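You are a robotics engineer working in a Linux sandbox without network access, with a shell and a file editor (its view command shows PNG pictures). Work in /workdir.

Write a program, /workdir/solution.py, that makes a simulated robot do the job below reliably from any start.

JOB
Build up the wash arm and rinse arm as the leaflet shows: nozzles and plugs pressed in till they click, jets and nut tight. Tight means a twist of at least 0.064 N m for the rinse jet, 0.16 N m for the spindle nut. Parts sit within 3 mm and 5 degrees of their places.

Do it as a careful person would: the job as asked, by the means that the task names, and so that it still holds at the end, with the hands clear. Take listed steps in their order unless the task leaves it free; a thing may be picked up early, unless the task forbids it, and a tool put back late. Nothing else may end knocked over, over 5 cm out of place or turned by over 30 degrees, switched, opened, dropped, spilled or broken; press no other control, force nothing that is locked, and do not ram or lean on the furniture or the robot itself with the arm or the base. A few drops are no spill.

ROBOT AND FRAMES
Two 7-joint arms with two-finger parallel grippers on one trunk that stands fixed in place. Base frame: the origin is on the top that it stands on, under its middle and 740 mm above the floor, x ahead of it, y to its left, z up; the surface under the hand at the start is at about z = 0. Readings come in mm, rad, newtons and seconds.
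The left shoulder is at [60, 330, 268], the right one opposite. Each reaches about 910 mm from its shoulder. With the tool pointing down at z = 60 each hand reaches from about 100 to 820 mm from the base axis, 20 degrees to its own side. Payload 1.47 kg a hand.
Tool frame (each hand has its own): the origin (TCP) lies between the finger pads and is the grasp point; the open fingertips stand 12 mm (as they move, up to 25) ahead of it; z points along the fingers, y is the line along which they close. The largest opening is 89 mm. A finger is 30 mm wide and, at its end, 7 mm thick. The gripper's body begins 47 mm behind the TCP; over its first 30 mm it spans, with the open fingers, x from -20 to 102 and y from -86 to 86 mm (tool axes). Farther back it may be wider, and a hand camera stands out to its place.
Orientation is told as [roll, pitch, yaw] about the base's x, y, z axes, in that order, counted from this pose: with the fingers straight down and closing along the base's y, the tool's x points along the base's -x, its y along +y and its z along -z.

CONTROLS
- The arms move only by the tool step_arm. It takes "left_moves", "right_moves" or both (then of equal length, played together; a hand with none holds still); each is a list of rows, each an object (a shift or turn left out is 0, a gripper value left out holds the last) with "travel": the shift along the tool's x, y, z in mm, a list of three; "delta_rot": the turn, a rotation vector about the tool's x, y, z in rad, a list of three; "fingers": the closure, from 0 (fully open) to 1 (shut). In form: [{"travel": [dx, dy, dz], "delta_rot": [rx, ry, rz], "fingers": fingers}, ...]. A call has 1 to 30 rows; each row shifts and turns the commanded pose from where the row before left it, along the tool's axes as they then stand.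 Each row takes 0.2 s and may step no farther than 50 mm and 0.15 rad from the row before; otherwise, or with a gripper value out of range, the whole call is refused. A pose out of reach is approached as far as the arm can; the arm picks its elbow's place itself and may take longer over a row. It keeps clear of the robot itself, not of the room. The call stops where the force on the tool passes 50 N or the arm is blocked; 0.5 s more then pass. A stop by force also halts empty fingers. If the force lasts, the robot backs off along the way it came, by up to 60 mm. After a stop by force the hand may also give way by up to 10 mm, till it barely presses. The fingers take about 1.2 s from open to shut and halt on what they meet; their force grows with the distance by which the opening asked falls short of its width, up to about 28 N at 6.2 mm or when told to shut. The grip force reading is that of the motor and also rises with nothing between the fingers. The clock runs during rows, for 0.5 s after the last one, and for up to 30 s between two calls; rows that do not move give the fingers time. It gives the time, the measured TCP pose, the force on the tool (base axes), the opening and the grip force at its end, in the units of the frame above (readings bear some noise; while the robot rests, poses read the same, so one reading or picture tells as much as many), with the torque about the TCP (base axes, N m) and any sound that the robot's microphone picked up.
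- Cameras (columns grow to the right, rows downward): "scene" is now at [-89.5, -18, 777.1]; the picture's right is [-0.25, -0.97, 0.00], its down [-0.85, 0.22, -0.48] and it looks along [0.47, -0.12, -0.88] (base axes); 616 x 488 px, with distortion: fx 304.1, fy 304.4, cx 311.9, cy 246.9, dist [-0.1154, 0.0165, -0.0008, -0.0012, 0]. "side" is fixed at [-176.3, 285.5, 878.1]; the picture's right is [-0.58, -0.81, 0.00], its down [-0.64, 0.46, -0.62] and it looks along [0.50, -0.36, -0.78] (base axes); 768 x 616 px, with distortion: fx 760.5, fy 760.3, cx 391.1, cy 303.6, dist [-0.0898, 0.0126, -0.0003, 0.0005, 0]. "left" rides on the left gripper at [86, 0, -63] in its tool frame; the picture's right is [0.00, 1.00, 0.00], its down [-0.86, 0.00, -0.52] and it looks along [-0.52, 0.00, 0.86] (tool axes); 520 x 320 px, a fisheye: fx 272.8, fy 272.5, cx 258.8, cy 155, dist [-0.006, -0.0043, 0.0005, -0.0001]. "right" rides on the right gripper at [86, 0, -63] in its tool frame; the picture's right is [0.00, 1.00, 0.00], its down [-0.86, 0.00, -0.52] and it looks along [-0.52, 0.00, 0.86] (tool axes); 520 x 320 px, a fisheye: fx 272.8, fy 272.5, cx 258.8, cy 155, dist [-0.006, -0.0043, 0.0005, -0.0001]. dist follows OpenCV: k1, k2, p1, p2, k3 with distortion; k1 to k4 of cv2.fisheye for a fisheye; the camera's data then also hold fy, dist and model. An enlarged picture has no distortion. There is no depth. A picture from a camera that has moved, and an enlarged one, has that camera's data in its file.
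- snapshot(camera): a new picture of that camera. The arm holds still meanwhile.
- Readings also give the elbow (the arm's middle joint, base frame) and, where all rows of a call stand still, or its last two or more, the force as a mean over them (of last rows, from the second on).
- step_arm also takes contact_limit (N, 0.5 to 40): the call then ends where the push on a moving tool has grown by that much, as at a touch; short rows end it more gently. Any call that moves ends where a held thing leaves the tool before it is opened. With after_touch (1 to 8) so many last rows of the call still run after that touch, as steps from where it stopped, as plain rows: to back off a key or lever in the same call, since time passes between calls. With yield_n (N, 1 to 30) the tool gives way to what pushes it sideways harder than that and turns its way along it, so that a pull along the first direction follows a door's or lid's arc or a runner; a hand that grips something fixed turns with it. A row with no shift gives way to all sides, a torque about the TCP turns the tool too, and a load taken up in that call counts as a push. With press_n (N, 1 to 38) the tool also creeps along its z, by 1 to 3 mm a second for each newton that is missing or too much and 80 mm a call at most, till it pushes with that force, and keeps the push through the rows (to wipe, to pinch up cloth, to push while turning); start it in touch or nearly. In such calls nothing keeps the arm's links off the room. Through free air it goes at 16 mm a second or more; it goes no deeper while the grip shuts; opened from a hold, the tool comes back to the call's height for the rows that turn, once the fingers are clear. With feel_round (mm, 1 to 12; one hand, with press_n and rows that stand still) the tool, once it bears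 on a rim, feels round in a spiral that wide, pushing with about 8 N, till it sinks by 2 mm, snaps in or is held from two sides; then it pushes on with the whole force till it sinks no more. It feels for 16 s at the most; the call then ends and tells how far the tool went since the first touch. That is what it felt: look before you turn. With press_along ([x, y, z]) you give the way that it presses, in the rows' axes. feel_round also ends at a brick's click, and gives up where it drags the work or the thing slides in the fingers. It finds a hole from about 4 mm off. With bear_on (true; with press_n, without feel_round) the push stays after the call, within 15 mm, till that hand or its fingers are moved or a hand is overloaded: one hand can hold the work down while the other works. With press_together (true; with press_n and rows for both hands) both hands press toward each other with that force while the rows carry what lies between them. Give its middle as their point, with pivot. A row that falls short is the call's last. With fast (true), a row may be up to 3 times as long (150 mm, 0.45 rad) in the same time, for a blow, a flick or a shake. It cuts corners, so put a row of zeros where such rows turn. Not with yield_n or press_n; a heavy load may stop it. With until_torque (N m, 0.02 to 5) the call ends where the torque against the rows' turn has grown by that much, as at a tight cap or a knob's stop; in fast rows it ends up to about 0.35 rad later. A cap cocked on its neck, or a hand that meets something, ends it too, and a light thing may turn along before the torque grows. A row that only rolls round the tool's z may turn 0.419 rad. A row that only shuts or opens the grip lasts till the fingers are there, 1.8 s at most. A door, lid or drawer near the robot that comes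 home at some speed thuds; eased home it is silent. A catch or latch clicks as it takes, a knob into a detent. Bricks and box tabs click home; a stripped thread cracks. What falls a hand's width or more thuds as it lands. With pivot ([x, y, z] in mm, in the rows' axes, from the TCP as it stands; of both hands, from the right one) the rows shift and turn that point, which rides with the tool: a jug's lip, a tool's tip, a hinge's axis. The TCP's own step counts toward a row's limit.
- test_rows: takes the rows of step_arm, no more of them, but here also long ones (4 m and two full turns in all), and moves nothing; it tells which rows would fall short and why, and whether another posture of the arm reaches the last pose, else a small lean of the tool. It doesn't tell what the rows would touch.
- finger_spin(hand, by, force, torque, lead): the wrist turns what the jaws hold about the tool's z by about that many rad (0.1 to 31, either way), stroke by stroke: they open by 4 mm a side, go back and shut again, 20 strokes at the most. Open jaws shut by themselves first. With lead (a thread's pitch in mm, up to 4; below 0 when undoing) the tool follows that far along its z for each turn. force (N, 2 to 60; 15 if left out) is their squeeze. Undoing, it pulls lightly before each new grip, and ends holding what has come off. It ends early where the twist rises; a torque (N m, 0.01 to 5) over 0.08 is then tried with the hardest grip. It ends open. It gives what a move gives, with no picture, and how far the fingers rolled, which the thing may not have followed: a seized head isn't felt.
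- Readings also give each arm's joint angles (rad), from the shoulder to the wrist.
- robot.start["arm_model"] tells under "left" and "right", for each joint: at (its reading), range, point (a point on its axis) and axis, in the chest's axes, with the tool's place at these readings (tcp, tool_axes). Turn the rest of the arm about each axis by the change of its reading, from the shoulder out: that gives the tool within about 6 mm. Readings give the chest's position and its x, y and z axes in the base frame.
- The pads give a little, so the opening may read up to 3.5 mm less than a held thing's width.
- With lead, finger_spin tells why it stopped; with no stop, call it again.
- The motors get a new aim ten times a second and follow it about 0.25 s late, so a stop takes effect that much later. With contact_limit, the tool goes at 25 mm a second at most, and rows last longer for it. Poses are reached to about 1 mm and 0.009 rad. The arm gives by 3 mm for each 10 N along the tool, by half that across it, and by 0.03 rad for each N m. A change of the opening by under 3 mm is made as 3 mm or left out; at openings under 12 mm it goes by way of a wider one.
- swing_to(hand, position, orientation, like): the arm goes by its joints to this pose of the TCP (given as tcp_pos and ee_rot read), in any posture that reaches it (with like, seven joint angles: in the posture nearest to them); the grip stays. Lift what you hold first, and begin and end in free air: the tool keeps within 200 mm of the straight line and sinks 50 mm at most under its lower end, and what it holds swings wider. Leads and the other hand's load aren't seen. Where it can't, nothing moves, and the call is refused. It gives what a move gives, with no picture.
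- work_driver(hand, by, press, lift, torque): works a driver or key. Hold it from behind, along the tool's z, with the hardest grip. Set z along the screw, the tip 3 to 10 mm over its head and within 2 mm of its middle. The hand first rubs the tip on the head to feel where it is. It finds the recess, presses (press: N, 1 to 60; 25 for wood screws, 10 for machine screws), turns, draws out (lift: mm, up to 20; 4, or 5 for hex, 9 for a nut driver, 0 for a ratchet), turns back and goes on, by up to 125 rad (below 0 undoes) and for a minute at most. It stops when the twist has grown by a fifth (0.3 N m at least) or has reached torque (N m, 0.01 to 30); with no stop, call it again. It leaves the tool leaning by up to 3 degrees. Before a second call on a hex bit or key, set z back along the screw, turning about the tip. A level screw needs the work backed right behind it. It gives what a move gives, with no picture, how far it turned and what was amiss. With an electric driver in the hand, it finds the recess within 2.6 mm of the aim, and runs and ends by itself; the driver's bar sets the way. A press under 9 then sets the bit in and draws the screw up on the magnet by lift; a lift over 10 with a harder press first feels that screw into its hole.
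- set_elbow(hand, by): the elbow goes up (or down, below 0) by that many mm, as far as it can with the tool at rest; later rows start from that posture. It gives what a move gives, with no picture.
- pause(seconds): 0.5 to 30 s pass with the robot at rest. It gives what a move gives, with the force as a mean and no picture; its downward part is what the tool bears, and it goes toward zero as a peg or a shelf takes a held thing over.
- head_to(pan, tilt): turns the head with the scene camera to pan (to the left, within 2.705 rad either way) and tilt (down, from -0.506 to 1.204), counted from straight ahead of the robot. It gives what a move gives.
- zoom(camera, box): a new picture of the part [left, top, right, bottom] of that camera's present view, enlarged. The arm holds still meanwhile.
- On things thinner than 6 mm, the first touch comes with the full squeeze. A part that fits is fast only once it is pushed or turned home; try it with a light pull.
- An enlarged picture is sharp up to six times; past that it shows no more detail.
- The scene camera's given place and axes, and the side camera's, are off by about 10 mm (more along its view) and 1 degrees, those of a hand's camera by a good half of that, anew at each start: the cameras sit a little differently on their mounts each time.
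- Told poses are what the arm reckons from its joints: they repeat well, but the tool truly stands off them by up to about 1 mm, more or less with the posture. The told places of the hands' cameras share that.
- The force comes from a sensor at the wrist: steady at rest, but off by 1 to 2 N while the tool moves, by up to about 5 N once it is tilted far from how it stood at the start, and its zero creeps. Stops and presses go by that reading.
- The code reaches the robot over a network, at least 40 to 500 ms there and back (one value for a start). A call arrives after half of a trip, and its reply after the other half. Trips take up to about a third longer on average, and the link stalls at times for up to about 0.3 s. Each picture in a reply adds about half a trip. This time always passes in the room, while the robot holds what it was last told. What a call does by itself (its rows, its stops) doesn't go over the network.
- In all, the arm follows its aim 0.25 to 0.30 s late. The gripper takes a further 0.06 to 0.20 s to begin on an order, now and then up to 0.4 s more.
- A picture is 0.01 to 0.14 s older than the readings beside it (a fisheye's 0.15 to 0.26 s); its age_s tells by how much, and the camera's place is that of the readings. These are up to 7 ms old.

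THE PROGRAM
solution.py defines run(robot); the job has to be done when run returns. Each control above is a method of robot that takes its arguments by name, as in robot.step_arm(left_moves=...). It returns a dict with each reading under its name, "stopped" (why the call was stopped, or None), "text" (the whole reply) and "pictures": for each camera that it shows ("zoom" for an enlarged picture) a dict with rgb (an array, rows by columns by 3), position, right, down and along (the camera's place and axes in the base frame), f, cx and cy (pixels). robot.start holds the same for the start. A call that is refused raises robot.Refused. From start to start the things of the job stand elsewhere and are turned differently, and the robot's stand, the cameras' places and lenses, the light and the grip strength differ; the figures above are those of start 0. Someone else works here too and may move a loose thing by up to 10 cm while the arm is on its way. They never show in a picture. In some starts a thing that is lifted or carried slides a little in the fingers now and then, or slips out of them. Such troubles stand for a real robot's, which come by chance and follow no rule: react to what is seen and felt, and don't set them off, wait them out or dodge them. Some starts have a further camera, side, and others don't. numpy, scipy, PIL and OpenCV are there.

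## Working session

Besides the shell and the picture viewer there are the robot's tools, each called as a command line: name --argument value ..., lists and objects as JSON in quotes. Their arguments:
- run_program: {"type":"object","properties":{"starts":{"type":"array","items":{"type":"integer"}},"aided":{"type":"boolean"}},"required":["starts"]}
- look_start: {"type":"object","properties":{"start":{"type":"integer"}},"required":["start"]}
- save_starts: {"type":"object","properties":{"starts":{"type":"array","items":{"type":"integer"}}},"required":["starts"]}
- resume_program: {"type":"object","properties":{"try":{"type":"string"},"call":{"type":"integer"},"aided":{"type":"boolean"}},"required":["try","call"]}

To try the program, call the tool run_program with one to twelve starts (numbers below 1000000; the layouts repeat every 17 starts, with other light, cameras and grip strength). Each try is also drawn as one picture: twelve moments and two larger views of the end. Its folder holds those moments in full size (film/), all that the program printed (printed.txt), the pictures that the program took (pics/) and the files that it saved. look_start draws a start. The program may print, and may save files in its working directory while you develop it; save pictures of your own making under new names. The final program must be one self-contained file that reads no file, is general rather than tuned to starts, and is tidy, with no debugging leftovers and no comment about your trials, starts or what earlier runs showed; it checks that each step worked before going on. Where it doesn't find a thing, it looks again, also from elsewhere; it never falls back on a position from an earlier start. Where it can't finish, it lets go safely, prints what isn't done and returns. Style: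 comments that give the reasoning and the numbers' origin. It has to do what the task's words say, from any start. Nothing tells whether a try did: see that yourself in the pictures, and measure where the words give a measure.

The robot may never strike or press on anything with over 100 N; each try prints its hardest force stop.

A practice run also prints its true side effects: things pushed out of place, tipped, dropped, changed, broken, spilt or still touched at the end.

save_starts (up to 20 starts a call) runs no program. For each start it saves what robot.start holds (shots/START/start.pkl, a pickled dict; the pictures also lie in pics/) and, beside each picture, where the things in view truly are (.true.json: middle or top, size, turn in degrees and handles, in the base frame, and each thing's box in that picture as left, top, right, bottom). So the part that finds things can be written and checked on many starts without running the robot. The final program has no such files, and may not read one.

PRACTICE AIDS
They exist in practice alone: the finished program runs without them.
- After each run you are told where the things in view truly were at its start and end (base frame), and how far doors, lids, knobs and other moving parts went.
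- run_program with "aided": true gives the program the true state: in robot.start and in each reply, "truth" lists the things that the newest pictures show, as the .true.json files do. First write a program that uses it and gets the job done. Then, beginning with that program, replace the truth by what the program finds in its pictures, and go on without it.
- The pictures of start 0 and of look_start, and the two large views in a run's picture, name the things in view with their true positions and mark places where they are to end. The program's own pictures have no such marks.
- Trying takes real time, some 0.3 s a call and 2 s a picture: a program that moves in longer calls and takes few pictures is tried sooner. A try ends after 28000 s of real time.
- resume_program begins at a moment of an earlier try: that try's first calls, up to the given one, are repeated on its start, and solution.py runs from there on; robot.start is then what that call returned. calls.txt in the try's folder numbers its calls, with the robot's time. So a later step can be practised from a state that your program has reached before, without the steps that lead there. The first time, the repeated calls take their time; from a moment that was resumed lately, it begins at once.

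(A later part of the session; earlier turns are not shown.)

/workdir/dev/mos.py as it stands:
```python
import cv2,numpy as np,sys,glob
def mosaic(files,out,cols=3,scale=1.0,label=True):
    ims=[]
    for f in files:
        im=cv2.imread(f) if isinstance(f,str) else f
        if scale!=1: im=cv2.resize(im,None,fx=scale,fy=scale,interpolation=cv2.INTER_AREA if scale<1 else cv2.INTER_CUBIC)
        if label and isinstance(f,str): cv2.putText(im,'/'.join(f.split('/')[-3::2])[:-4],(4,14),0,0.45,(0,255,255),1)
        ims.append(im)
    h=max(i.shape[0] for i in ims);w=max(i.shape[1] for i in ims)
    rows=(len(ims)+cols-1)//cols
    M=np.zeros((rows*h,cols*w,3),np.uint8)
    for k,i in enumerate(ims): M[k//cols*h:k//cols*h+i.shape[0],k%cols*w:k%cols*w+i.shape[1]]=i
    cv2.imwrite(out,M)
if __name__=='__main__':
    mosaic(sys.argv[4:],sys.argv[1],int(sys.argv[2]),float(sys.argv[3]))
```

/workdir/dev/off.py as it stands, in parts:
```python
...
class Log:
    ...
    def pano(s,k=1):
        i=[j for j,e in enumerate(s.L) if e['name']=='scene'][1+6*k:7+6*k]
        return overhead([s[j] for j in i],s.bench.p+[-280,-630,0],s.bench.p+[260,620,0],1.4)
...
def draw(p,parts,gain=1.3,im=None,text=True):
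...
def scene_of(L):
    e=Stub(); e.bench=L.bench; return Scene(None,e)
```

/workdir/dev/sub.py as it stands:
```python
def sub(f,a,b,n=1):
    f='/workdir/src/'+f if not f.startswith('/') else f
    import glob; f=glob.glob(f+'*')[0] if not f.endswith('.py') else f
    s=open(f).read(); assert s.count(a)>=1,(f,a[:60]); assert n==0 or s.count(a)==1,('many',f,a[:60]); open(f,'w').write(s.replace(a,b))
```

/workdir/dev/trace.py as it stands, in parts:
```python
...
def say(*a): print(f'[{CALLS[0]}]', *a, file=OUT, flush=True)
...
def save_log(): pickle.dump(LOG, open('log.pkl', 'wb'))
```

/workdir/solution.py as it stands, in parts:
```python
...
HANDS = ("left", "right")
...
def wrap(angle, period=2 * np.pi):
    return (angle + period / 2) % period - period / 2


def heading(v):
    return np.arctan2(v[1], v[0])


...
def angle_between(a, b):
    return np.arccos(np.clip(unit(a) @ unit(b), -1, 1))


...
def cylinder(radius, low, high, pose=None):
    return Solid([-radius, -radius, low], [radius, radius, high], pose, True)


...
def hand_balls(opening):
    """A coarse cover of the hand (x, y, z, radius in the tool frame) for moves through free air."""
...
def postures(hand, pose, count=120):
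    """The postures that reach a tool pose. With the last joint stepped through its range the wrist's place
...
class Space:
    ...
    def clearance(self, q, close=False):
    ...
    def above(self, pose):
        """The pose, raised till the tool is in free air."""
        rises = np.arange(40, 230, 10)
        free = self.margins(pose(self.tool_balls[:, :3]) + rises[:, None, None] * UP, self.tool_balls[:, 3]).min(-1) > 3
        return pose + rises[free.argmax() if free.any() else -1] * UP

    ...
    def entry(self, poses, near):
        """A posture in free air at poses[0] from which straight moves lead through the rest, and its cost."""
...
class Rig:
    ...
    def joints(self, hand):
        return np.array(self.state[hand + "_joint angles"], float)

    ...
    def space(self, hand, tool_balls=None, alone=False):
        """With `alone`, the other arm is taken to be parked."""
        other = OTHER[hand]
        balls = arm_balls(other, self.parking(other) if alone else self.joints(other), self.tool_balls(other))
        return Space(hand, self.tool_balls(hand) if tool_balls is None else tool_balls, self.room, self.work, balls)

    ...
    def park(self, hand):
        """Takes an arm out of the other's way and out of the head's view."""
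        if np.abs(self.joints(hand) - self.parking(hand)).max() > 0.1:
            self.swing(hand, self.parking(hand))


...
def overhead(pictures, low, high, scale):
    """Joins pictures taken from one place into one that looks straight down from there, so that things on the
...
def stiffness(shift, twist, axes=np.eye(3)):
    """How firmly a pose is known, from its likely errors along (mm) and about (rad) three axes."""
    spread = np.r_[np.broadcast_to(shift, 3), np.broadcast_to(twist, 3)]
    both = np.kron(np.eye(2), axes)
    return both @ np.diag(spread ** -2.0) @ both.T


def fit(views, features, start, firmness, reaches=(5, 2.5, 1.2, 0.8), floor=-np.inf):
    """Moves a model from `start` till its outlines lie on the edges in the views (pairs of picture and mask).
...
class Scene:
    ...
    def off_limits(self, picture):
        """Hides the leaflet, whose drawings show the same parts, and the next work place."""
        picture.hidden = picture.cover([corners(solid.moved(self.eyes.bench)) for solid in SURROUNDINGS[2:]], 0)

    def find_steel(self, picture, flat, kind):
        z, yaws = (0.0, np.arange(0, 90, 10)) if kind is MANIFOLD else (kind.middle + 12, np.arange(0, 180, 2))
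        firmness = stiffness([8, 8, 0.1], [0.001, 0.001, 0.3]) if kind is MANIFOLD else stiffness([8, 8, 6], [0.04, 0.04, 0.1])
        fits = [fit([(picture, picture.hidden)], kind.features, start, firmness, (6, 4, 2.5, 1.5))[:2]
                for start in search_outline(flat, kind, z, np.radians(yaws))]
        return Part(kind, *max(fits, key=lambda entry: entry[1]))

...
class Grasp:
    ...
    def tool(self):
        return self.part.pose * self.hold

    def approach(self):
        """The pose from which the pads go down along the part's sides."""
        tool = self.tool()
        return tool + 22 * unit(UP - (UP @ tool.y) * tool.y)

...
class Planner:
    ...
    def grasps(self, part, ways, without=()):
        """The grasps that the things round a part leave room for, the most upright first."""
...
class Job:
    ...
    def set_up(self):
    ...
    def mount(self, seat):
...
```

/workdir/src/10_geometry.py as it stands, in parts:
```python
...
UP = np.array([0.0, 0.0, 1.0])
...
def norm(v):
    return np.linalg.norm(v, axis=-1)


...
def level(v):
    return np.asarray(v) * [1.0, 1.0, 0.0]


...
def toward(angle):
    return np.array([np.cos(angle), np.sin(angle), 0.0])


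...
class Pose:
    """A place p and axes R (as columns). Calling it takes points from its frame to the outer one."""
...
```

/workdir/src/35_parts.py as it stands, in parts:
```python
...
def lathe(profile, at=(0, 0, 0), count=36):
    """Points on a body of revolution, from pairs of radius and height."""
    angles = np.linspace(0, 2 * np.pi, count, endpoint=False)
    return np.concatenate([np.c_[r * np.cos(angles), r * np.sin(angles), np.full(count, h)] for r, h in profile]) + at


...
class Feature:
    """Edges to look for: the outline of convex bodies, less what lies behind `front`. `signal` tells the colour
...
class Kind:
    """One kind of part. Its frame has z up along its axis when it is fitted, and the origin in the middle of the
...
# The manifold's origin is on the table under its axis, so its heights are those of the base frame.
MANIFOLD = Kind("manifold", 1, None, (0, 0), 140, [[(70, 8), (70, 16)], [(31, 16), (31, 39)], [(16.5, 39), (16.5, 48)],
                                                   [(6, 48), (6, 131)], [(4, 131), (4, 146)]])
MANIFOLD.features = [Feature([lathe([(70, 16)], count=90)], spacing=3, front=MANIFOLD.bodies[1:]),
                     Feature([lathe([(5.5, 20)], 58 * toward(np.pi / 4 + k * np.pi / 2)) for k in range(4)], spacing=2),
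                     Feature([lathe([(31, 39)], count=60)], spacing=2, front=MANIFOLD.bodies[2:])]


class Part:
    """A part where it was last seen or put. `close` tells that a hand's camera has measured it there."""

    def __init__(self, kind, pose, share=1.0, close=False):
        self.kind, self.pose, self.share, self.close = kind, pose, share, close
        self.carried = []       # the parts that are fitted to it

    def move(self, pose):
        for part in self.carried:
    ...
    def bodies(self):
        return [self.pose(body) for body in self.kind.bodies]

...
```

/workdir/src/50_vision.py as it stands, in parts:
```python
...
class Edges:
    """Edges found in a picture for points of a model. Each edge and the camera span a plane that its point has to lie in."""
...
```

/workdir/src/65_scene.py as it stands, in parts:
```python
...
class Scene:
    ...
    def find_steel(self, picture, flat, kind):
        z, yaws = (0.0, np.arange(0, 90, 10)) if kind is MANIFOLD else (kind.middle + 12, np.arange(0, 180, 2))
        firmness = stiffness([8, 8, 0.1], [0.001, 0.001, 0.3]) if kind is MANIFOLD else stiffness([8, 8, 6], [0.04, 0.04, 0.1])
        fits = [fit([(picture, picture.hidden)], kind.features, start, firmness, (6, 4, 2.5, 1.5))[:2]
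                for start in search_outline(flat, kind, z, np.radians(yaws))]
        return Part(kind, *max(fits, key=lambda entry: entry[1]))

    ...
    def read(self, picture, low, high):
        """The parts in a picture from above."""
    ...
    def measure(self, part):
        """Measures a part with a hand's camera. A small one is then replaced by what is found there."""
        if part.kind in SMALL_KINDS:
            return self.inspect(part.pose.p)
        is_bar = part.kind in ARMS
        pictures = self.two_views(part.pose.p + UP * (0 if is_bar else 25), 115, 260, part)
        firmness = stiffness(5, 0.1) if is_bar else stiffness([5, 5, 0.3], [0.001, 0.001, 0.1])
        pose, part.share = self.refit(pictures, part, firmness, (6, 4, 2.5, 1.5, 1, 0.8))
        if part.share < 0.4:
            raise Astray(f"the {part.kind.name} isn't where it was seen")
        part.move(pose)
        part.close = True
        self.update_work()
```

```bash
cd /workdir && for s in 5 0 2; do echo "--- $s"; cut -c1-330 runs/026_start$s/trace.txt | grep -v '^  File\|^    \|Traceback'; done
```

```text
--- 5
[28] left [ 4.   -4.21  0.52 -0.09  1.01  1.13  6.95  0.45 -0.21] 0.07695708778639698 6 [0.95 1.01 1.03]
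[50] right [-5.88 -0.65  9.99 -0.89 -0.72 -0.73  3.1   8.87  0.62] 0.08150218364860251 6 [0.95 0.95 0.91]
[52]    swing off left [ 0.47 -0.35 -0.41  2.23 -0.1   1.21  1.29] -> [ 0.55 -0.25 -0.5   1.75  0.    1.55  1.29] got [ 0.46 -0.24 -0.43  1.75  0.02  1.55  1.28]
[54] bench [369.88  50.21   0.  ] 4.521753452113586e-05 0.025932496455652654
[60] head [-12.07   4.2   -8.59] [ 1.35  1.2  -0.26] 0.6829523991537939 [1.02 1.05 1.03]
[66] survey manifold[371.8  50.4   0. ] t0 a0 s0.73? [wash[493.7 149.9  31.4] t1 a90 s0.92?, rinse[225.4 157.4  18.6] t2 a103 s0.87?, seal[332.7 184.1  12. ] t0 a0 s0.93?, spacer[254.  -64.7  16. ] t0 a0 s0.91?, nozzle[257.  384.8  18.4] t90 a37 s0.90?, jet[ 327.4 -324.3   11. ] t180 a180 s0.89?, bush[377.6 -77.9  34.5] t0 a-0 s
[72]   refit manifold[371.8  50.4   0. ] t0 a0 s0.73? by [-2.54 -1.18  0.63] [-0.02  0.03 -0.3 ] 0.55 pic 25
[72] ===== seal ring t 112 real 80 cpu 10
[78] inspect [332.65 184.13  11.99] [seal[333.1 184.2  12.1] t0 a-0 s0.96]
[78] blocker of seal[333.1 184.2  12.1] t0 a-0 s0.96 : None
<run_path>.Astray: no seal ring is to be had

--- 0
[21]    swing off left [ 0.39 -0.26  0.28  2.22  0.5   1.29 -2.  ] -> [ 0.68  0.04 -0.35  2.19  0.27  1.23 -2.59] got [ 0.47  0.04 -0.13  2.19  0.26  1.23 -2.58]
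[32] left [ 4.67  7.16  1.9  -0.57  0.2  -0.39  0.22 -9.15 -3.49] 0.1156723972597078 6 [1.   0.99 0.93]
[54] right [ -2.82  -0.2  -10.03   0.22  -0.02   0.42   5.24  -3.55  -3.67] 0.075128922327238 6 [0.9  0.87 0.82]
[58] bench [ 370.02 -100.52    0.  ] 0.0010691592751099765 -1.3266844675739549
[64] head [9.7  7.45 7.53] [ 0.76 -0.04  2.06] 0.657726465500695 [0.97 1.01 0.99]
[71] survey manifold[ 371.7 -101.1    0. ] t0 a-0 s0.73? [wash[494.  -14.5  32.2] t1 a90 s0.91?, rinse[ 174.  -151.3   14.3] t3 a93 s0.75?, seal[314.4  24.1  12. ] t0 a-0 s0.92?, top[ 294.1 -523.3    4. ] t0 a0 s0.92?, spacer[ 232.8 -117.    16. ] t0 a0 s0.91?, nozzle[241.1 153.4  18.4] t86 a102 s0.88?, thrust[404.6  24.3  12. ]
[78]   refit manifold[ 371.7 -101.1    0. ] t0 a-0 s0.73? by [-1.2   2.41  1.21] [ 0.05 -0.01 -0.14] 0.5 pic 25
[78] ===== seal ring t 101 real 76 cpu 10
[86] inspect [314.36  24.08  12.  ] [seal[314.6  24.1  11.9] t0 a0 s0.95]
[86] blocker of seal[314.6  24.1  11.9] t0 a0 s0.95 : None
<run_path>.Astray: no seal ring is to be had

--- 2
[28] left [-0.22  5.69 -1.41  0.01  0.27  0.91 -1.7  -3.1  -2.06] 0.10215217920536901 6 [0.8  0.84 0.84]
[49] right [-1.06  0.31 -4.69 -0.3   0.55  1.18  0.33 -1.37 -1.73] 0.07499456803669702 6 [0.85 0.82 0.78]
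[55] bench [319.9  -49.84   0.  ] -0.00018283943908525835 -0.10117460342735285
[61] head [-2.91 22.83 -8.48] [1.47 0.51 1.93] 0.6840011129581066 [0.84 0.82 0.78]
[67] survey manifold[321.3 -50.4   0. ] t0 a0 s0.72? [wash[443.   49.9  32.5] t1 a90 s0.91?, rinse[ 188.8 -130.3   22. ] t1 a90 s0.91?, nozzle[306.5 301.   10.4] t90 a175 s0.94?, nozzle[118.  171.5  10.4] t90 a-48 s0.92?, seal[277.3  70.7  12. ] t0 a-0 s0.92?, nozzle[153.5 121.5  10.4] t90 a-178 s0.91?, spacer[205.5  81.5  16. ]
[73]   refit manifold[321.3 -50.4   0. ] t0 a0 s0.72? by [-1.53  0.41  0.81] [ 0.02 -0.02 -0.18] 0.4 pic 25
<run_path>.Astray: the manifold isn't where it was seen
```

```bash
cd /workdir && cat > /tmp/m.py <<'EOF'
exec(open('/workdir/dev/off.py').read())
ims=[]
for run,c in (('026_start2',(320,-50)),('026_start0',(370,-100))):
    L=Log(run)
    for i in (25,26):
        p=L[i]; ims.append(cv2.resize(draw(p,[Part(MANIFOLD,Pose([*c,0]))],1.0,text=False),(700,700)))
        print(p.rgb.shape)
cv2.imwrite('/tmp/a.png',np.vstack([np.hstack(ims[:2]),np.hstack(ims[2:])]))
EOF
python3 /tmp/m.py
```

```text
(520, 520, 3)
(520, 520, 3)
(520, 520, 3)
(520, 520, 3)
```

View /tmp/a.png

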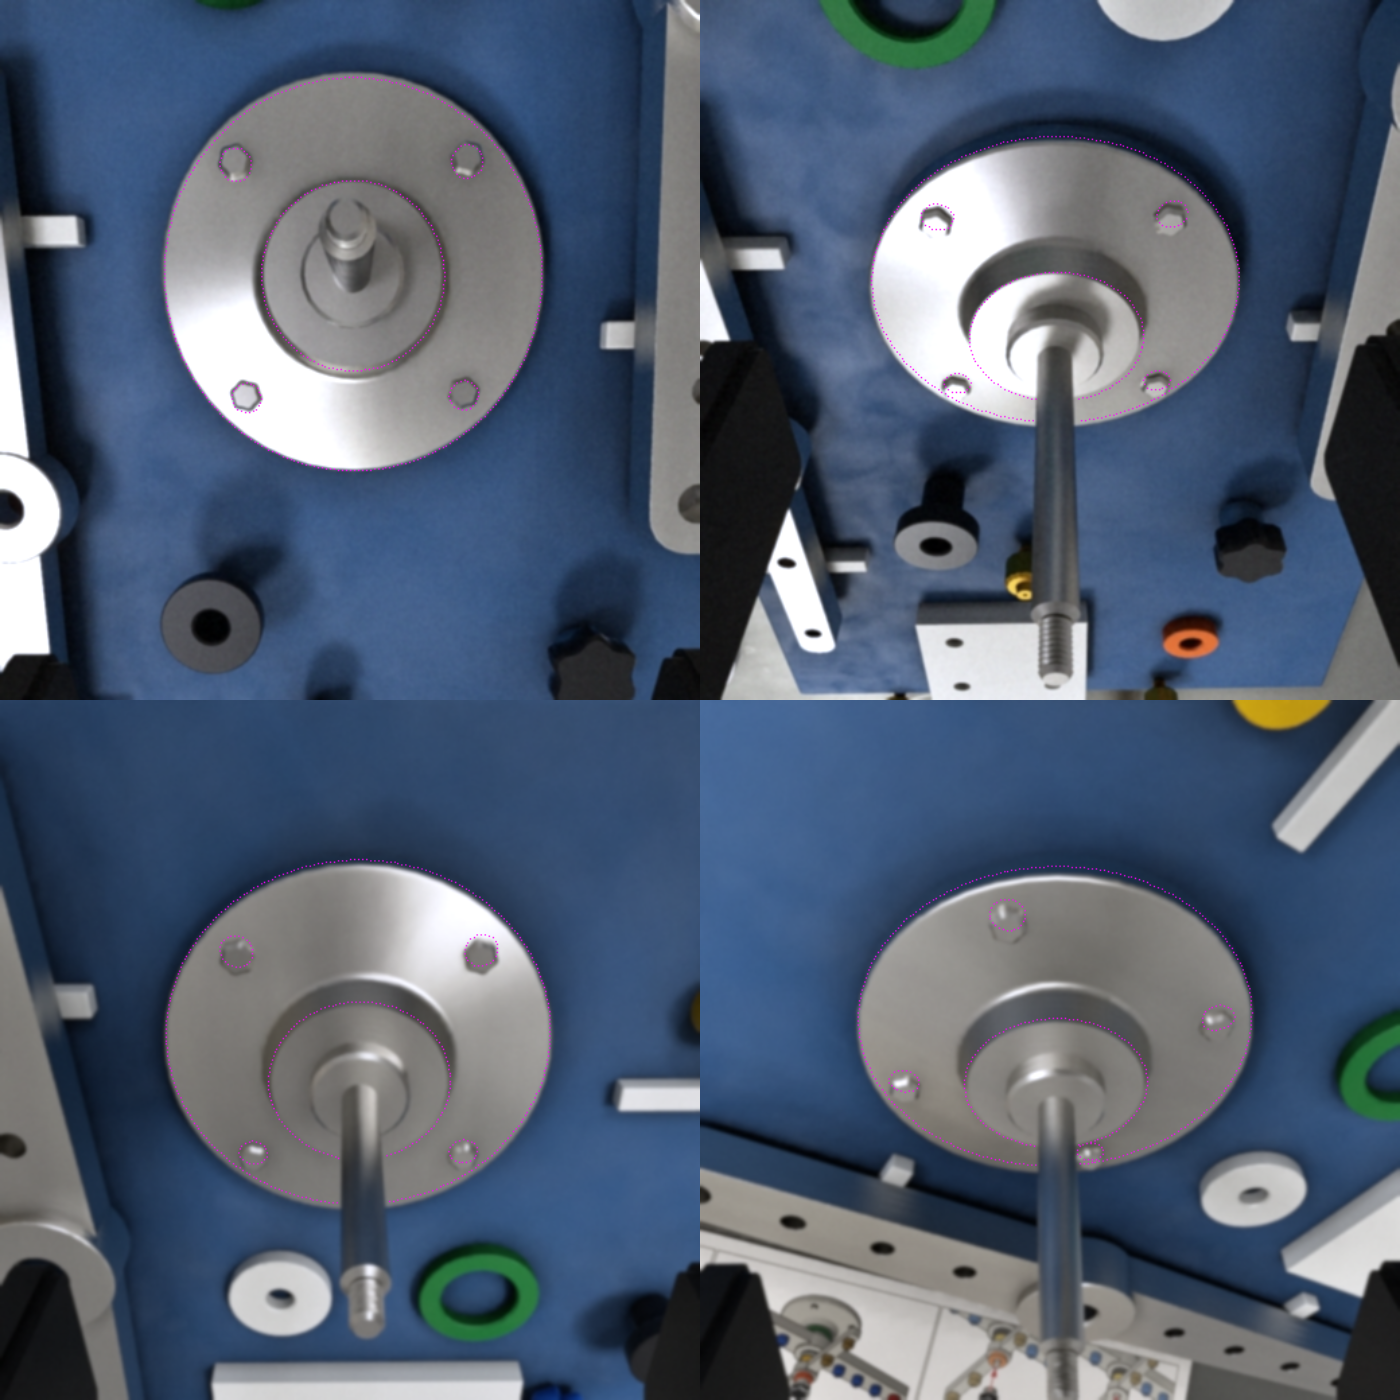

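```bash
cd /workdir && cat > /tmp/m.py <<'EOF'
exec(open('/workdir/dev/off.py').read())
P=[]
for run,c in (('026_start2',(320,-50)),('026_start0',(370,-100)),('026_start5',(370,50))):
    L=Log(run); P+=[(L[i],Pose([*c,0])) for i in (25,26)]
B=MANIFOLD.bodies
def circ(r,h,front,at=[(0,0,0)]):
    for reach in (2.5,1.5,1,1):
        f=Feature([lathe([(r,h)],a,count=90) for a in at],spacing=1,front=front)
        E=[(Edges(p,p.hidden,pose,[f],reach,-99),pose) for p,pose in P]
        def res(x):
            out=[]
            for e,pose in E:
                pts=e.points.copy(); c=np.array(at,float)[np.argmin(norm(level(pts[:,None]-np.array(at))),1)]
                pts=c+level(pts-c)*x[0]/r+UP*x[1]
                out.append(e.weights*((pose(pts)-e.eye)*e.planes).sum(1))
            return np.concatenate(out)
        s=least_squares(res,[r,h],loss='cauchy',f_scale=0.3); r,h=s.x
    return round(r,2),round(h,2),np.median(np.abs(s.fun)).round(2)
print('disc',circ(70,18,B[1:]))
print('boss',circ(31,39,B[2:]), 'foot',circ(33,22,B[1:]),circ(34,25,B[1:]))
print('boss2',circ(16.5,48,B[3:]))
print('shoulder',circ(6,131,B[4:]),'top',circ(3.5,146,[]))
for R in (57,58,59): print('bolt',R,circ(5.5,22,[],[R*toward(np.pi/4+k*np.pi/2) for k in range(4)]))
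EOF
python3 /tmp/m.py
```

```text
disc (np.float64(69.42), np.float64(19.29), np.float64(0.3))
boss (np.float64(30.02), np.float64(39.17), np.float64(0.23)) foot (np.float64(34.41), np.float64(28.78), np.float64(0.25)) (np.float64(34.41), np.float64(28.78), np.float64(0.25))
boss2 (np.float64(16.42), np.float64(46.04), np.float64(0.18))
shoulder (np.float64(5.93), np.float64(132.43), np.float64(0.15)) top (np.float64(3.16), np.float64(146.46), np.float64(0.17))
bolt 57 (np.float64(5.36), np.float64(24.15), np.float64(0.38))
bolt 58 (np.float64(5.12), np.float64(24.03), np.float64(0.48))
bolt 59 (np.float64(4.72), np.float64(23.76), np.float64(0.53))
```

```bash
cd /workdir && cat > dev/ck.py <<'EOF'

import pickle, io
def _names(): return {id(v): k for k, v in globals().items() if isinstance(v, (type, Kind, Solid)) and not k.startswith('_') and k.isidentifier() and (isinstance(v, type) and v.__module__ == Pose.__module__ or k.isupper())}
def ckpt(job, name):
    names = _names()
    class P(pickle.Pickler):
        def persistent_id(s, o): return 'robot' if o is job.rig.robot else names.get(id(o))
    state = job.rig.state; job.rig.state = {k: v for k, v in state.items() if k not in ('pictures', 'truth', 'arm_model')}
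    with open(f'ck_{name}.pkl', 'wb') as f: P(f).dump(job)
    job.rig.state = state
def unpack(data, robot):
    class U(pickle.Unpickler):
        def persistent_load(s, k): return robot if k == 'robot' else globals()[k]
    return U(io.BytesIO(data)).load()
EOF
cat > dev/build.sh <<'EOF'
#!/bin/bash
# usage: dev/build.sh runfile   (src + tracing + runfile; #DEV prints go to trace.txt)
cd /workdir && cat src/*.py | sed -E '/#DEV/s/\bprint\(/say(/' > solution.py && cat dev/trace.py dev/ck.py "$1" >> solution.py && python3 -c "import ast;ast.parse(open('solution.py').read())"
EOF
cat >> dev/off.py <<'EOF'
exec(open('/workdir/dev/ck.py').read())
def load(run,name):
    return unpack(open(glob.glob(f'/workdir/runs/{run}/ck_{name}.pkl')[0],'rb').read(),None)
def why(job,part,ways):
    P=job.planner; G=list(P.grasps(part,ways)); print('geometric',len(G),[(g.way.pitch,round(g.way.tilt),round(np.degrees(angle_between(g.tool().z,-UP)))) for g in G][:14])
    for h in HANDS:
        for g in G[:6]:
            sp=job.rig.space(h,hand_balls(g.opening),alone=True); q=postures(h,g.tool()); n0=len(q)
            q=q[(np.abs(q[:, 0]) < 2.6) & (np.abs(q[:, 2]) < 2.4) & (q[:, 3] > 0.55)]
            c=sp.clearance(q,True) if len(q) else [-99]; hov=sp.above(g.approach())
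            print(h,n0,len(q),'best clear %.0f'%np.max(c),q[np.argmax(c)] if len(q) else '', 'hover',hov.p-g.tool().p,'entry',sp.entry([hov,g.approach(),g.tool()],job.rig.joints(h))[1])
EOF
cat > dev/r_simple.py <<'EOF'
def run(robot):
    job = Job(robot)
    try:
        job.set_up()
        for seat in job.seats:
            say('=====', seat, 't', round(job.rig.state['time_s']), 'real', round(time.time() - T0), 'cpu', round(time.process_time()))
            ckpt(job, CALLS[0])
            job.mount(seat)
        for h in HANDS: job.rig.park(h)
        print('done')
    except Exception as e:
        say(traceback.format_exc()); print('FAIL', repr(e)); ckpt(job, 'fail')
    save_log()
EOF
python3 - <<'EOF'
exec(open('/workdir/dev/sub.py').read())
s=open('/workdir/src/35_parts.py').read()
a=s.index("MANIFOLD = Kind("); b=s.index("class Part:")
s=s[:a]+'''MANIFOLD = Kind("manifold", 1, None, (0, 0), 140, [
    [(69.4, 8), (69.4, 19.3)], [(34.4, 28.8), (30, 39.2)], [(16.5, 39), (16.5, 46), (15, 47.5)], [(6, 48), (6, 132.4)],
    [(4, 132.4), (4, 145.5), (3.2, 146.4)]])
MANIFOLD.solids += [cylinder(62.5, 19, 25), cylinder(48, 19, 29)]       # the bolts' heads, and the foot's slope
MANIFOLD.features = [Feature([lathe([(69.4, 19.3)], count=90)], spacing=3, front=MANIFOLD.bodies[1:]),
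                     Feature([lathe([(5.4, 24.1)], 57 * toward(np.pi / 4 + k * np.pi / 2)) for k in range(4)], spacing=2,
                             front=MANIFOLD.bodies[1:]),
                     Feature([lathe([(30, 39.2)], count=60)], spacing=2, front=MANIFOLD.bodies[2:]),
                     Feature(MANIFOLD.bodies[3:], spacing=1.5)]


'''+s[b:]
open('/workdir/src/35_parts.py','w').write(s)
EOF
cat > /tmp/m.py <<'EOF'
exec(open('/workdir/dev/off.py').read())
for run,c in (('026_start2',(320,-50)),('026_start0',(370,-100)),('026_start5',(370,50))):
    L=Log(run); S=scene_of(L)
    pic=L.pano(); S.off_limits(pic); b=L.bench.p
    m=S.find_steel(pic,overhead([pic],b+[-280,-630,0],b+[260,620,0],0.55),MANIFOLD); print('head',m.pose.p-[*c,0],m.share, np.degrees(wrap(heading(m.pose.x),np.pi/2)))
    for ids in ((25,26),(25,),(26,)):
        pose,share,_=fit([(L[i],L[i].hidden) for i in ids],MANIFOLD.features,m.pose,stiffness([5,5,0.1],[0.001,0.001,0.1]),(6,4,2.5,1.5,1,0.8))
        print(ids,pose.p-[*c,0],round(share,2),np.degrees(wrap(heading(pose.x),np.pi/2)).round(2))
EOF
python3 /tmp/m.py
```

```text
head [-0.94 -0.09  0.02] 0.7966311869914 0.4443262194435515
(25, 26) [-0.46  0.65  0.04] 0.79 0.28
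(25,) [0.01 0.6  0.12] 0.88 -0.01
(26,) [-0.67  0.74  0.05] 0.84 -0.78
head [-0.64 -0.76  0.02] 0.8132266187609986 -0.09670190412927188
(25, 26) [0.24 0.11 0.2 ] 0.85 0.29
(25,) [0.19 0.21 0.1 ] 0.84 0.31
(26,) [0.3  0.06 0.12] 0.86 0.36
head [-0.5   0.29  0.02] 0.8276352440713826 0.3808733712167217
(25, 26) [-0.26  0.3  -0.09] 0.84 -0.27
(25,) [-0.22  0.33 -0.04] 0.82 -0.19
(26,) [-0.29  0.34 -0.03] 0.86 -0.29
```

```bash
cd /workdir && python3 - <<'EOF'
exec(open('/workdir/dev/sub.py').read())
sub('35','[(34.4, 28.8), (30, 39.2)]','[(34.4, 28.8), (30, 39)]')
sub('65','stiffness([5, 5, 0.3], [0.001, 0.001, 0.1])','stiffness([5, 5, 0.01], [0.001, 0.001, 0.1])')
sub('65','stiffness([8, 8, 0.1], [0.001, 0.001, 0.3])','stiffness([8, 8, 0.01], [0.001, 0.001, 0.3])')
EOF
OMP_NUM_THREADS=1 timeout 200 python3 dev/mock.py 5 && dev/build.sh dev/r_simple.py
```

```text
5 ok cpu 31 sim 1964 calls 772 r:bush0>0p0 l:nozzle0>0p0 r:nut0>0p0 l:nozzle90>0p-60 l:nozzle90>90p0 l:nozzle90>0p-60 l:nozzle90>90p-30 l:nozzle90>0p30 l:nozzle90>0p-60 l:plug0>0p0
```

run_program --starts '[5,0,2]'

```text
start 5: the program ran to its end; ended at 492 s after 307 calls; force stops 0; side effects: none; picture: runs/027_start5/film.png
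truly, at the start (base frame, mm): arm manifold middle [370.0, 50.0, 77.0], turned -90.0 degrees; seal ring middle [333.0, 184.0, 12.0], turned -157.0 degrees; thrust washer middle [405.0, 175.0, 12.0], turned 90.0 degrees; wash arm middle [495.0, 150.0, 29.0], turned -90.0 degrees; bearing bush middle [378.0, -78.0, 24.0], turned 22.0 degrees; spacer sleeve middle [255.0, -65.0, 16.0], turned 121.0 degrees; rinse arm middle [226.0, 157.0, 22.0], turned 103.0 degrees; top washer middle [202.0, -167.0, 12.0], turned 149.0 degrees; wash nozzle middle [319.0, 423.0, 11.0], turned 107.0 degrees; wash nozzle middle [310.0, 298.0, 23.0], turned 90.0 degrees; wash nozzle middle [372.0, 443.0, 11.0], turned 61.0 degrees; wash nozzle middle [256.0, 384.0, 18.0], turned -53.0 degrees; wash nozzle middle [311.0, 383.0, 18.0], turned -71.0 degrees; wash nozzle middle [365.0, 246.0, 23.0], turned 90.0 degrees; end plug middle [427.0, 410.0, 13.0], turned -116.0 degrees; end plug middle [420.0, 298.0, 23.0], turned 90.0 degrees
truly, at the end (base frame, mm): arm manifold middle [370.0, 50.0, 77.0], turned -90.0 degrees; seal ring middle [370.0, 51.0, 43.0], turned 173.0 degrees; thrust washer middle [370.0, 51.0, 52.0], turned 91.0 degrees; wash arm middle [493.0, 132.0, 29.0], turned -87.0 degrees; bearing bush middle [470.0, -191.0, 24.0], turned 14.0 degrees; spacer sleeve middle [255.0, -65.0, 16.0], turned 121.0 degrees; rinse arm middle [226.0, 157.0, 22.0], turned 103.0 degrees; top washer middle [202.0, -167.0, 12.0], turned 149.0 degrees; wash nozzle middle [319.0, 423.0, 11.0], turned 107.0 degrees; wash nozzle middle [310.0, 298.0, 23.0], turned 90.0 degrees; wash nozzle middle [372.0, 443.0, 11.0], turned 61.0 degrees; wash nozzle middle [256.0, 384.0, 18.0], turned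 -53.0 degrees; wash nozzle middle [311.0, 383.0, 18.0], turned -71.0 degrees; wash nozzle middle [289.0, 185.0, 21.0], turned 94.0 degrees; end plug middle [427.0, 410.0, 13.0], turned -116.0 degrees; end plug middle [420.0, 298.0, 23.0], turned 90.0 degrees
FAIL Trouble('stopped (left hand): the held thing left the tool; the commanded pose is now the measured one')

start 0: the program ran to its end; ended at 480 s after 332 calls; force stops 0; side effects: wa bush is still touched; picture: runs/027_start0/film.png
truly, at the start (base frame, mm): arm manifold middle [370.0, -100.0, 77.0], turned -90.0 degrees; seal ring middle [315.0, 25.0, 12.0], turned 90.0 degrees; thrust washer middle [405.0, 25.0, 12.0], turned 90.0 degrees; wash arm middle [496.0, -14.0, 29.0], turned -90.0 degrees; bearing bush middle [232.0, 39.0, 24.0], turned 179.0 degrees; spacer sleeve middle [234.0, -116.0, 16.0], turned -29.0 degrees; rinse arm middle [178.0, -152.0, 9.0], turned 92.0 degrees; top washer middle [294.0, -523.0, 4.0], turned -58.0 degrees; wash nozzle middle [229.0, 252.0, 11.0], turned 171.0 degrees; wash nozzle middle [243.0, 152.0, 19.0], turned 9.0 degrees; wash nozzle middle [269.0, 99.0, 19.0], turned -69.0 degrees; wash nozzle middle [310.0, 279.0, 11.0], turned 55.0 degrees; wash nozzle middle [362.0, 297.0, 11.0], turned 164.0 degrees; wash nozzle middle [418.0, 273.0, 11.0], turned 90.0 degrees; end plug middle [192.0, 98.0, 13.0], turned -68.0 degrees; end plug middle [266.0, 201.0, 21.0], turned -86.0 degrees
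truly, at the end (base frame, mm): arm manifold middle [370.0, -100.0, 77.0], turned -90.0 degrees; seal ring middle [370.0, -100.0, 43.0], turned 121.0 degrees; thrust washer middle [370.0, -100.0, 52.0], turned 59.0 degrees; wash arm middle [370.0, -99.0, 69.0], turned -89.0 degrees; bearing bush middle [370.0, -99.0, 99.0], turned -179.0 degrees; spacer sleeve middle [234.0, -116.0, 16.0], turned -29.0 degrees; rinse arm middle [178.0, -152.0, 9.0], turned 92.0 degrees; top washer middle [294.0, -523.0, 4.0], turned -58.0 degrees; wash nozzle middle [229.0, 252.0, 11.0], turned 171.0 degrees; wash nozzle middle [248.0, 153.0, 19.0], turned 11.0 degrees; wash nozzle middle [272.0, 95.0, 19.0], turned -64.0 degrees; wash nozzle middle [310.0, 279.0, 11.0], turned 55.0 degrees; wash nozzle middle [362.0, 297.0, 11.0], turned 164.0 degrees; wash nozzle middle [418.0, 273.0, 11.0], turned 90.0 degrees; end plug middle [192.0, 98.0, 13.0], turned -68.0 degrees; end plug middle [266.0, 201.0, 21.0], turned -86.0 degrees
FAIL Trouble("the bearing bush doesn't go down the spindle")

start 2: the program ran to its end; ended at 693 s after 495 calls; force stops 0; side effects: wa nozzle is still touched; picture: runs/027_start2/film.png
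truly, at the start (base frame, mm): arm manifold middle [320.0, -50.0, 77.0], turned -90.0 degrees; seal ring middle [278.0, 71.0, 12.0], turned -80.0 degrees; thrust washer middle [355.0, 75.0, 12.0], turned 90.0 degrees; wash arm middle [445.0, 50.0, 29.0], turned -90.0 degrees; bearing bush middle [265.0, -175.0, 24.0], turned 90.0 degrees; spacer sleeve middle [207.0, 82.0, 16.0], turned -113.0 degrees; rinse arm middle [190.0, -130.0, 25.0], turned -90.0 degrees; top washer middle [396.0, -314.0, 12.0], turned -26.0 degrees; wash nozzle middle [155.0, 121.0, 19.0], turned 90.0 degrees; wash nozzle middle [272.0, 288.0, 19.0], turned 75.0 degrees; wash nozzle middle [191.0, 173.0, 19.0], turned -10.0 degrees; wash nozzle middle [118.0, 175.0, 10.0], turned -138.0 degrees; wash nozzle middle [310.0, 301.0, 11.0], turned -4.0 degrees; wash nozzle middle [210.0, 322.0, 11.0], turned -18.0 degrees; end plug middle [372.0, 318.0, 13.0], turned 57.0 degrees; end plug middle [214.0, 270.0, 21.0], turned 55.0 degrees
truly, at the end (base frame, mm): arm manifold middle [320.0, -50.0, 77.0], turned -90.0 degrees; seal ring middle [321.0, -50.0, 43.0], turned -76.0 degrees; thrust washer middle [320.0, -50.0, 52.0], turned 61.0 degrees; wash arm middle [319.0, -49.0, 69.0], turned 90.0 degrees; bearing bush middle [320.0, -49.0, 76.0], turned 35.0 degrees; spacer sleeve middle [207.0, 82.0, 16.0], turned -113.0 degrees; rinse arm middle [190.0, -130.0, 25.0], turned -90.0 degrees; top washer middle [396.0, -314.0, 12.0], turned -26.0 degrees; wash nozzle middle [318.0, 10.0, 80.0], turned 165.0 degrees; wash nozzle middle [261.0, 529.0, 11.0], turned -86.0 degrees; wash nozzle middle [195.0, 172.0, 32.0], turned -10.0 degrees; wash nozzle middle [118.0, 175.0, 10.0], turned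 -138.0 degrees; wash nozzle middle [310.0, 301.0, 11.0], turned -4.0 degrees; wash nozzle middle [210.0, 322.0, 11.0], turned -18.0 degrees; end plug middle [372.0, 318.0, 13.0], turned 57.0 degrees; end plug middle [214.0, 270.0, 21.0], turned 55.0 degrees
FAIL NoWay('the left arm has no room for a straight move')
```

```bash
cd /workdir && cat > dev/tr.sh <<'EOF'
#!/bin/bash
# dev/tr.sh run [from-call [to-call]]
awk -v a=${2:-0} -v b=${3:-99999} '/^\[[0-9]+\]/{n=substr($1,2,length($1)-2)+0} n>=a && n<=b' /workdir/runs/$1/trace.txt | grep -v '^  File\|^    \|Traceback\|^$\|as was asked' | sed -E 's/ +/ /g; s/\[ /[/g; s/ \]/]/g' | cut -c1-${W:-200}
EOF
chmod +x dev/tr.sh; dev/tr.sh 027_start2 70; grep -m2 'STOP' runs/027_start2/trace.txt
```

```text
[73] refit manifold[319.4 -50.1 0.] t0 a0 s0.81? by [0.69 0.36 0.] [0.02 -0. -0.04] 0.83 pic 25
[73] ===== seal ring t 86 real 71 cpu 10
[80] inspect [277.6 70.69 12.] [seal[277.6 70.7 12.1] t0 a-0 s0.95]
[80] take left seal[277.6 70.7 12.1] t0 a-0 s0.95 lean 48.0 (-48, 0, 54) spot [-13. -0. 20.74] 66 2.9
[86] refit seal[277.6 70.7 12.1] t0 a-0 s0.95 by [0.27 0.23 -0.02] [-0.02 0.01 -2.66] 0.93 pic 29
[91] touched False False 0.41 [0.32 -0.23 0.41]
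[96] grip 49.6 54 0.7 [0.34 -0.58 0.71]
[101] in hand [-1.84 -0.13 0.7] [0. -0.43 0.] 0.66 w 49.1 pic 30
[101] refit manifold[320.1 -49.7 0.] t0 a0 s0.83 by [-0.16 -0.6 0.] [0. -0. 0.01] 1.0 pic 30
[106] lower 149.8 -> 12 False [-0.1 -0.4 10.56] [-0.1 -0.1 0.1]
[109] lower 10.6 -> 3 False [-0.4 0. 2.06] [-0.1 0.2 0.1]
[113] lower 2.1 -> -5 True [0. -0.1 0.06] [-0.3 0.1 1.3]
[118] refit seal[320.1 -49.7 43.] t0 a0 s0.95 by [0.37 -0.3 -0.6] [-0.08 0.25 0.19] 0.96 pic 31
[118] ===== thrust washer t 150 real 129 cpu 11
[127] inspect [354.81 74.95 12.] [thrust[354.8 75. 11.8] t0 a-0 s0.93]
[127] take left thrust[354.8 75. 11.8] t0 a-0 s0.93 lean 48.0 (-48, 0, 46) spot [-13. 0. 21.86] 58 3.22
[136] swing off left [0.87 0.27 0.19 2.3 -0.95 1.65 2.32] -> [1. 0.1 0.13 2.47 -1.03 1.05 2.48] got [0.87 0.11 0.27 2.46 -1.04 1.07 2.48]
[138] refit thrust[354.8 75. 11.8] t0 a-0 s0.93 by [-0.03 -0.11 -0.02] [-0.01 0.01 -0.68] 1.0 pic 34
[140] touched False False -0.51 [-0.54 -0.21 -0.51]
[145] grip 46.0 46 27.0 [-0.84 -1.09 1.03]
[150] in hand [-0.62 -0.5 0.53] [-0. -0.06 -0.01] 0.88 w 46.0 pic 35
[150] refit manifold[320.1 -49.7 0.] t0 a0 s0.83 by [0.33 0.37 -0.06] [0. -0. -0.04] 0.92 pic 35
[154] lower 140.6 -> 101.0 False [0.08 0.01 100.21] [-0.7 -0.4 0.9]
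[158] lower 100.2 -> 86.0 False [1.08 -0.29 86.31] [-0.6 -1.1 0.7]
[161] lower 86.3 -> 3 False [0.18 0.21 2.61] [-0.9 -1. 0.7]
[165] lower 2.6 -> -5 True [-0.12 -0.19 -0.19] [-0.4 -0.8 1.2]
[170] refit thrust[320.1 -49.7 52.] t0 a-30 s0.93 by [-0.51 -0.15 -0.41] [-0.01 -0.3 0.04] 0.92 pic 36
[170] ===== wash arm t 224 real 192 cpu 12
[178] inspect [264.31 -174.94 34.5] [bush[264.6 -175.5 34.8] t0 a0 s0.90]
[178] take right bush[264.6 -175.5 34.8] t0 a0 s0.90 lean 0.0 (0, 0, 38) spot [0. 0. 4.36] 50 1.05
[182] refit bush[264.6 -175.5 34.8] t0 a0 s0.90 by [-0.02 0.36 -0.] [0. -0.01 0.28] 0.98 pic 39
[187] touched False False 0.42 [0.33 0.4 0.42]
[192] grip 35.9 38 28.0 [0.31 -0.14 0.27]
[194] put down at [90.01 -109.88 26.5]
[197] in hand [-1.09 -0.49 -0.17] [0.07 -0.42 0.] 0.98 w 35.9 pic 40
[201] lower 69.9 -> 6 False [-0.51 -0.02 5.54] [0.2 -0.3 -0.2]
[205] lower 5.5 -> -6 True [0.09 0.18 0.44] [0.5 0.1 -0.2]
[210] refit bush[90. -109.9 26.5] t0 a17 s0.90 by [-0.49 -0.35 0.] [-0. -0.06 -0.5] 0.83 pic 41
[216] inspect [304.11 -227.89 19.] [jet[302.3 -227.4 22.2] t0 a-0 s0.77]
[216] take right jet[302.3 -227.4 22.2] t0 a-0 s0.77 lean 0.0 (0, 0, 21) spot [0. 0. 12.] 33 1.01
[220] refit jet[302.3 -227.4 22.2] t0 a-0 s0.77 by [0.13 -0.01 -0.] [-0. -0.04 0.25] 0.85 pic 44
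[225] touched True True -1.67 [-0.1 -0.5 -1.67]
[230] grip 19.9 21 28.5 [0.17 0.86 0.81]
[232] put down at [465.03 -364.86 22.]
[235] in hand [-0.94 -0.01 -0.97] [0. 0.23 -0.] 0.91 w 19.9 pic 45
[239] lower 60.2 -> 6 False [-0.33 -0.14 6.2] [0.2 0. -0.6]
[243] lower 6.2 -> -6 True [-0.23 0.36 -1.] [0.4 0.1 0.3]
[248] refit jet[465. -364.9 22.] t0 a-13 s0.77 by [-0.63 -0.17 -0.] [0.01 -0.03 1.84] 0.88 pic 46
[249] swing off right [0.34 0.01 -0.42 2.46 0. 0.67 -0.09] -> [0.44 -0.12 -0.46 2.1 0. 1.11 -0.09] got [0.35 -0.11 -0.37 2.1 0.02 1.11 -0.1]
[256] refit wash[443.4 49.8 32.] t1 a90 s0.91? by [1.4 -0.12 -3.19] [-0.05 0.8 -0.25] 0.86 pic 47
[256] take left wash[444.8 49.7 28.8] t1 a90 s0.86 lean 40.0 (-40, 0, 58) spot [-7.5 0. 12.98] 70 1.85
[260] refit wash[444.8 49.7 28.8] t1 a90 s0.86 by [0.03 0.15 -0.01] [-0.14 0.03 0.04] 0.92 pic 49
[265] touched False False 0.1 [-0.01 -0.06 0.1]
[268] grip 58.0 58 27.3 [-0.1 0.76 0.61]
[277] in hand [-0.41 0.23 0.65] [0.12 0.64 -0.12] 0.9 w 58.0 pic 50
[277] refit manifold[320.1 -49.7 0.] t0 a0 s0.83 by [0. 0. 0.] [0. 0. 0.] 0.0 pic 50
[282] lower 129.8 -> 3 False [0.24 0.29 1.74] [-1. -1. -3.]
[284] centre [3.9 -4.7] 4.5
[289] centre [3.91 -5.3] 4.5
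[292] lower 1.9 -> -5 True [0.19 0.5 -0.06] [-0.8 -1.1 -2.7]
[297] refit wash[320.1 -49.7 69.] t0 a90 s0.86 by [-0.22 -0.41 -0.73] [0.02 -1.33 0.14] 0.74 pic 51
[297] ===== bearing bush t 403 real 346 cpu 15
[299] take right bush[89.5 -110.2 26.5] t0 a16 s0.90 lean 0.0 (0, 0, 38) spot [0. 0. 21.36] 50 2.85
[305] refit bush[89.5 -110.2 26.5] t0 a16 s0.90 by [0.84 0.8 0.] [-0.01 -0.03 -0.21] 0.91 pic 52
[310] touched False False 0.63 [-0.22 -0.87 0.63]
[315] grip 38.0 38 27.3 [0.3 0. 0.15]
[322] in hand [-0.18 -0.14 0.6] [0.06 -0.24 0.] 0.98 w 38.0 pic 53
[322] refit manifold[320.1 -49.7 0.] t0 a0 s0.83 by [-0.42 0.13 0.] [0.04 0.05 -0.01] 0.91 pic 53
[326] lower 109.8 -> 89.0 False [0.45 -0.61 88.84] [0.2 0. -0.1]
[330] lower 88.8 -> 74.0 False [-0.65 -0.41 73.84] [0.6 0.2 0.1]
[334] lower 73.8 -> 25 True [0.95 -0.21 71.84] [0.4 0. -0.4]
[337] centre [2.75 -2.49] 2.5
[341] centre [3.69 -2.01] 2.5
[343] lower 73.4 -> 25 False [-0.25 -0.15 25.14] [0.7 0.5 -0.2]
[347] lower 25.1 -> 3 False [0.65 0.05 3.44] [0.7 0.2 -0.5]
[351] lower 3.4 -> -5 True [0.15 0.15 0.34] [0.3 0. 0.8]
[356] refit bush[320.1 -49.7 86.5] t0 a-60 s0.90 by [-0. 0.18 0.04] [-0.13 0.18 0.12] 0.83 pic 54
[356] ===== wash nozzle at +60 mm t 484 real 424 cpu 16
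[367] swing off left [0.5 -0.82 0.35 2.62 -1.4 0.05 -0.85] -> [0.44 -0.88 0.33 2.54 -1.94 -0.23 -0.22] got [0.44 -0.88 0.32 2.56 -1.85 -0.23 -0.31]
[370] inspect [153.87 121.55 10.4] [nozzle[151.7 123.8 18.3] t90 a-180 s0.90]
[370] take left nozzle[151.7 123.8 18.3] t90 a-180 s0.90 lean 34.0 (-56, 0, 20.8) spot [1.5 0. 22.5] 32.8 4.33
[379] refit nozzle[151.7 123.8 18.3] t90 a-180 s0.90 by [0.33 0.1 0.] [-0. -0.1 0.26] 0.84 pic 57
[384] touched False False 0.29 [0.5 -1.12 0.29]
[389] grip 20.4 20.8 28.3 [-0.24 -0.51 0.7]
[391] put down at [405. 55.14 23.75]
[399] in hand [0. -0.2 0.04] [-0.01 -0.64 -0.01] 1.0 w 20.4 pic 58
[400] lower 50.2 -> 6 False [0.25 0.18 6.21] [-0.4 0.2 0.5]
[404] lower 6.2 -> -6 True [-0.85 -0.72 -0.29] [-0.4 0.3 0.5]
[409] refit nozzle[405. 55.1 23.8] t0 a-120 s0.90 by [-0.84 -0.69 -0.] [0.02 -0.02 0.37] 0.98 pic 59
[409] take left nozzle[404.2 54.4 23.7] t0 a-120 s0.90 lean 0.0 (0, 0, 20.8) spot [0. 0. 22.5] 32.8 1.5
[412] refit nozzle[404.2 54.4 23.7] t0 a-120 s0.90 by [0.05 0.01 0.] [0.02 0.08 0.17] 0.9 pic 60
[417] touched False False -0.25 [-0.84 -0.54 -0.25]
[422] grip 20.8 20.8 27.8 [-0.31 -0.45 0.19]
[426] take right wash[320.1 -49.7 69.] t0 a90 s0.86 lean 0.0 (0, 0, 35.6) spot [-178. 0. 18.05] 55.6 1.95
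[433] refit wash[320.1 -49.7 69.] t0 a90 s0.86 by [-0.72 -0.15 0.05] [-0.12 -0.14 0.22] 0.74 pic 61
[438] touched False False 0.12 [0.74 0.71 0.12]
[443] grip 35.9 35.6 27.3 [-0.08 0.15 -0.03]
[443] swivel [0.12 0.14 -0.22]
[446] in hand [0.63 -0.08 0.16] [-0.01 0.49 -0.] 0.94 w 20.8 pic 62
[446] refit wash[319.3 -49.8 69.1] t0 a90 s0.86 by [0.64 0.13 0.01] [0.03 -0. -0.27] 0.7 pic 62
[448] lower 42.2 -> 13 False [-0.16 0.16 12.49] [-0.2 -0.1 0.]
[450] lower 12.8 -> 0 True [0.34 -0.44 8.09] [0.1 -0.6 0.7]
[451] feel_round ['time_s: 634.9', "left joints allow a turn about the tool's z of: [2.094, -3.84]", 'the left tool went since the first touch: [-2.3, 0.7, -3.7]']
[451] press [-1.56 0.26 3.59] [0.07 0.75 7.54] 0.9 [-0.01 -0.62 1.84]
[452] press [-1.46 -0.04 3.39] [-1.92 3.12 17.] 0.6 [-1.23 -0.78 4.63]
[453] >> heard: snap
[453] press [-1.46 0.06 0.29] [-1.17 0.38 14.38] -0.3 [-1.65 -1.17 6.05]
[453] relax [-1.17 0.38 14.38] [-1.65 -1.17 6.05]
[454] relax [1.5 -1.07 6.68] [-0.22 -0.21 2.38]
[455] relax [2.63 -2.63 2.14] [-0.04 0.5 0.6]
[456] relax [1.99 -3.7 0.37] [-0.27 0.71 0.19]
[461] refit nozzle[319.9 10.3 81.7] t0 a-30 s0.90 by [-1.87 0.46 0.24] [-0.11 -0.36 -0.12] 0.88 pic 63
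[464] ===== wash nozzle at +100 mm t 651 real 693 cpu 20
[476] inspect [190.16 175.08 18.34] [nozzle[195.9 175.1 18.5] t90 a80 s0.98]
[476] take left nozzle[195.9 175.1 18.5] t90 a80 s0.98 lean 30.0 (-60, 0, 20.8) spot [0. 0. 22.5] 32.8 4.81
[481] swing off left [1.11 -0.2 -0.87 2.84 -2.27 -0.93 -1.36] -> [1.67 0.02 -1.62 2.88 -2.24 -0.9 -2.04] got [1.42 -0. -1.37 2.88 -2.25 -0.88 -2.02]
[482] swing off left [1.42 -0. -1.37 2.88 -2.25 -0.88 -2.02] -> [2.16 0.26 -2.31 2.93 -2.19 -0.88 -2.74] got [2.07 0.29 -2.23 2.93 -2.16 -0.91 -2.78]
[484] refit nozzle[195.9 175.1 18.5] t90 a80 s0.98 by [-0.1 -1.51 0.] [-0.06 0.01 0.15] 0.94 pic 66
[489] touched True True -0.84 [0.19 0.72 -0.84]
[494] grip 20.8 20.8 28.2 [-0.27 0.29 0.14]
<run_path>.NoWay: the left arm has no room for a straight move
[113]    STOP step_arm stopped in row 5 (left hand): the force on the tool changed by as much as was asked; the commanded pose now li
[165]    STOP step_arm stopped in row 6 (left hand): the force on the tool changed by as much as was asked; the commanded pose now li
```

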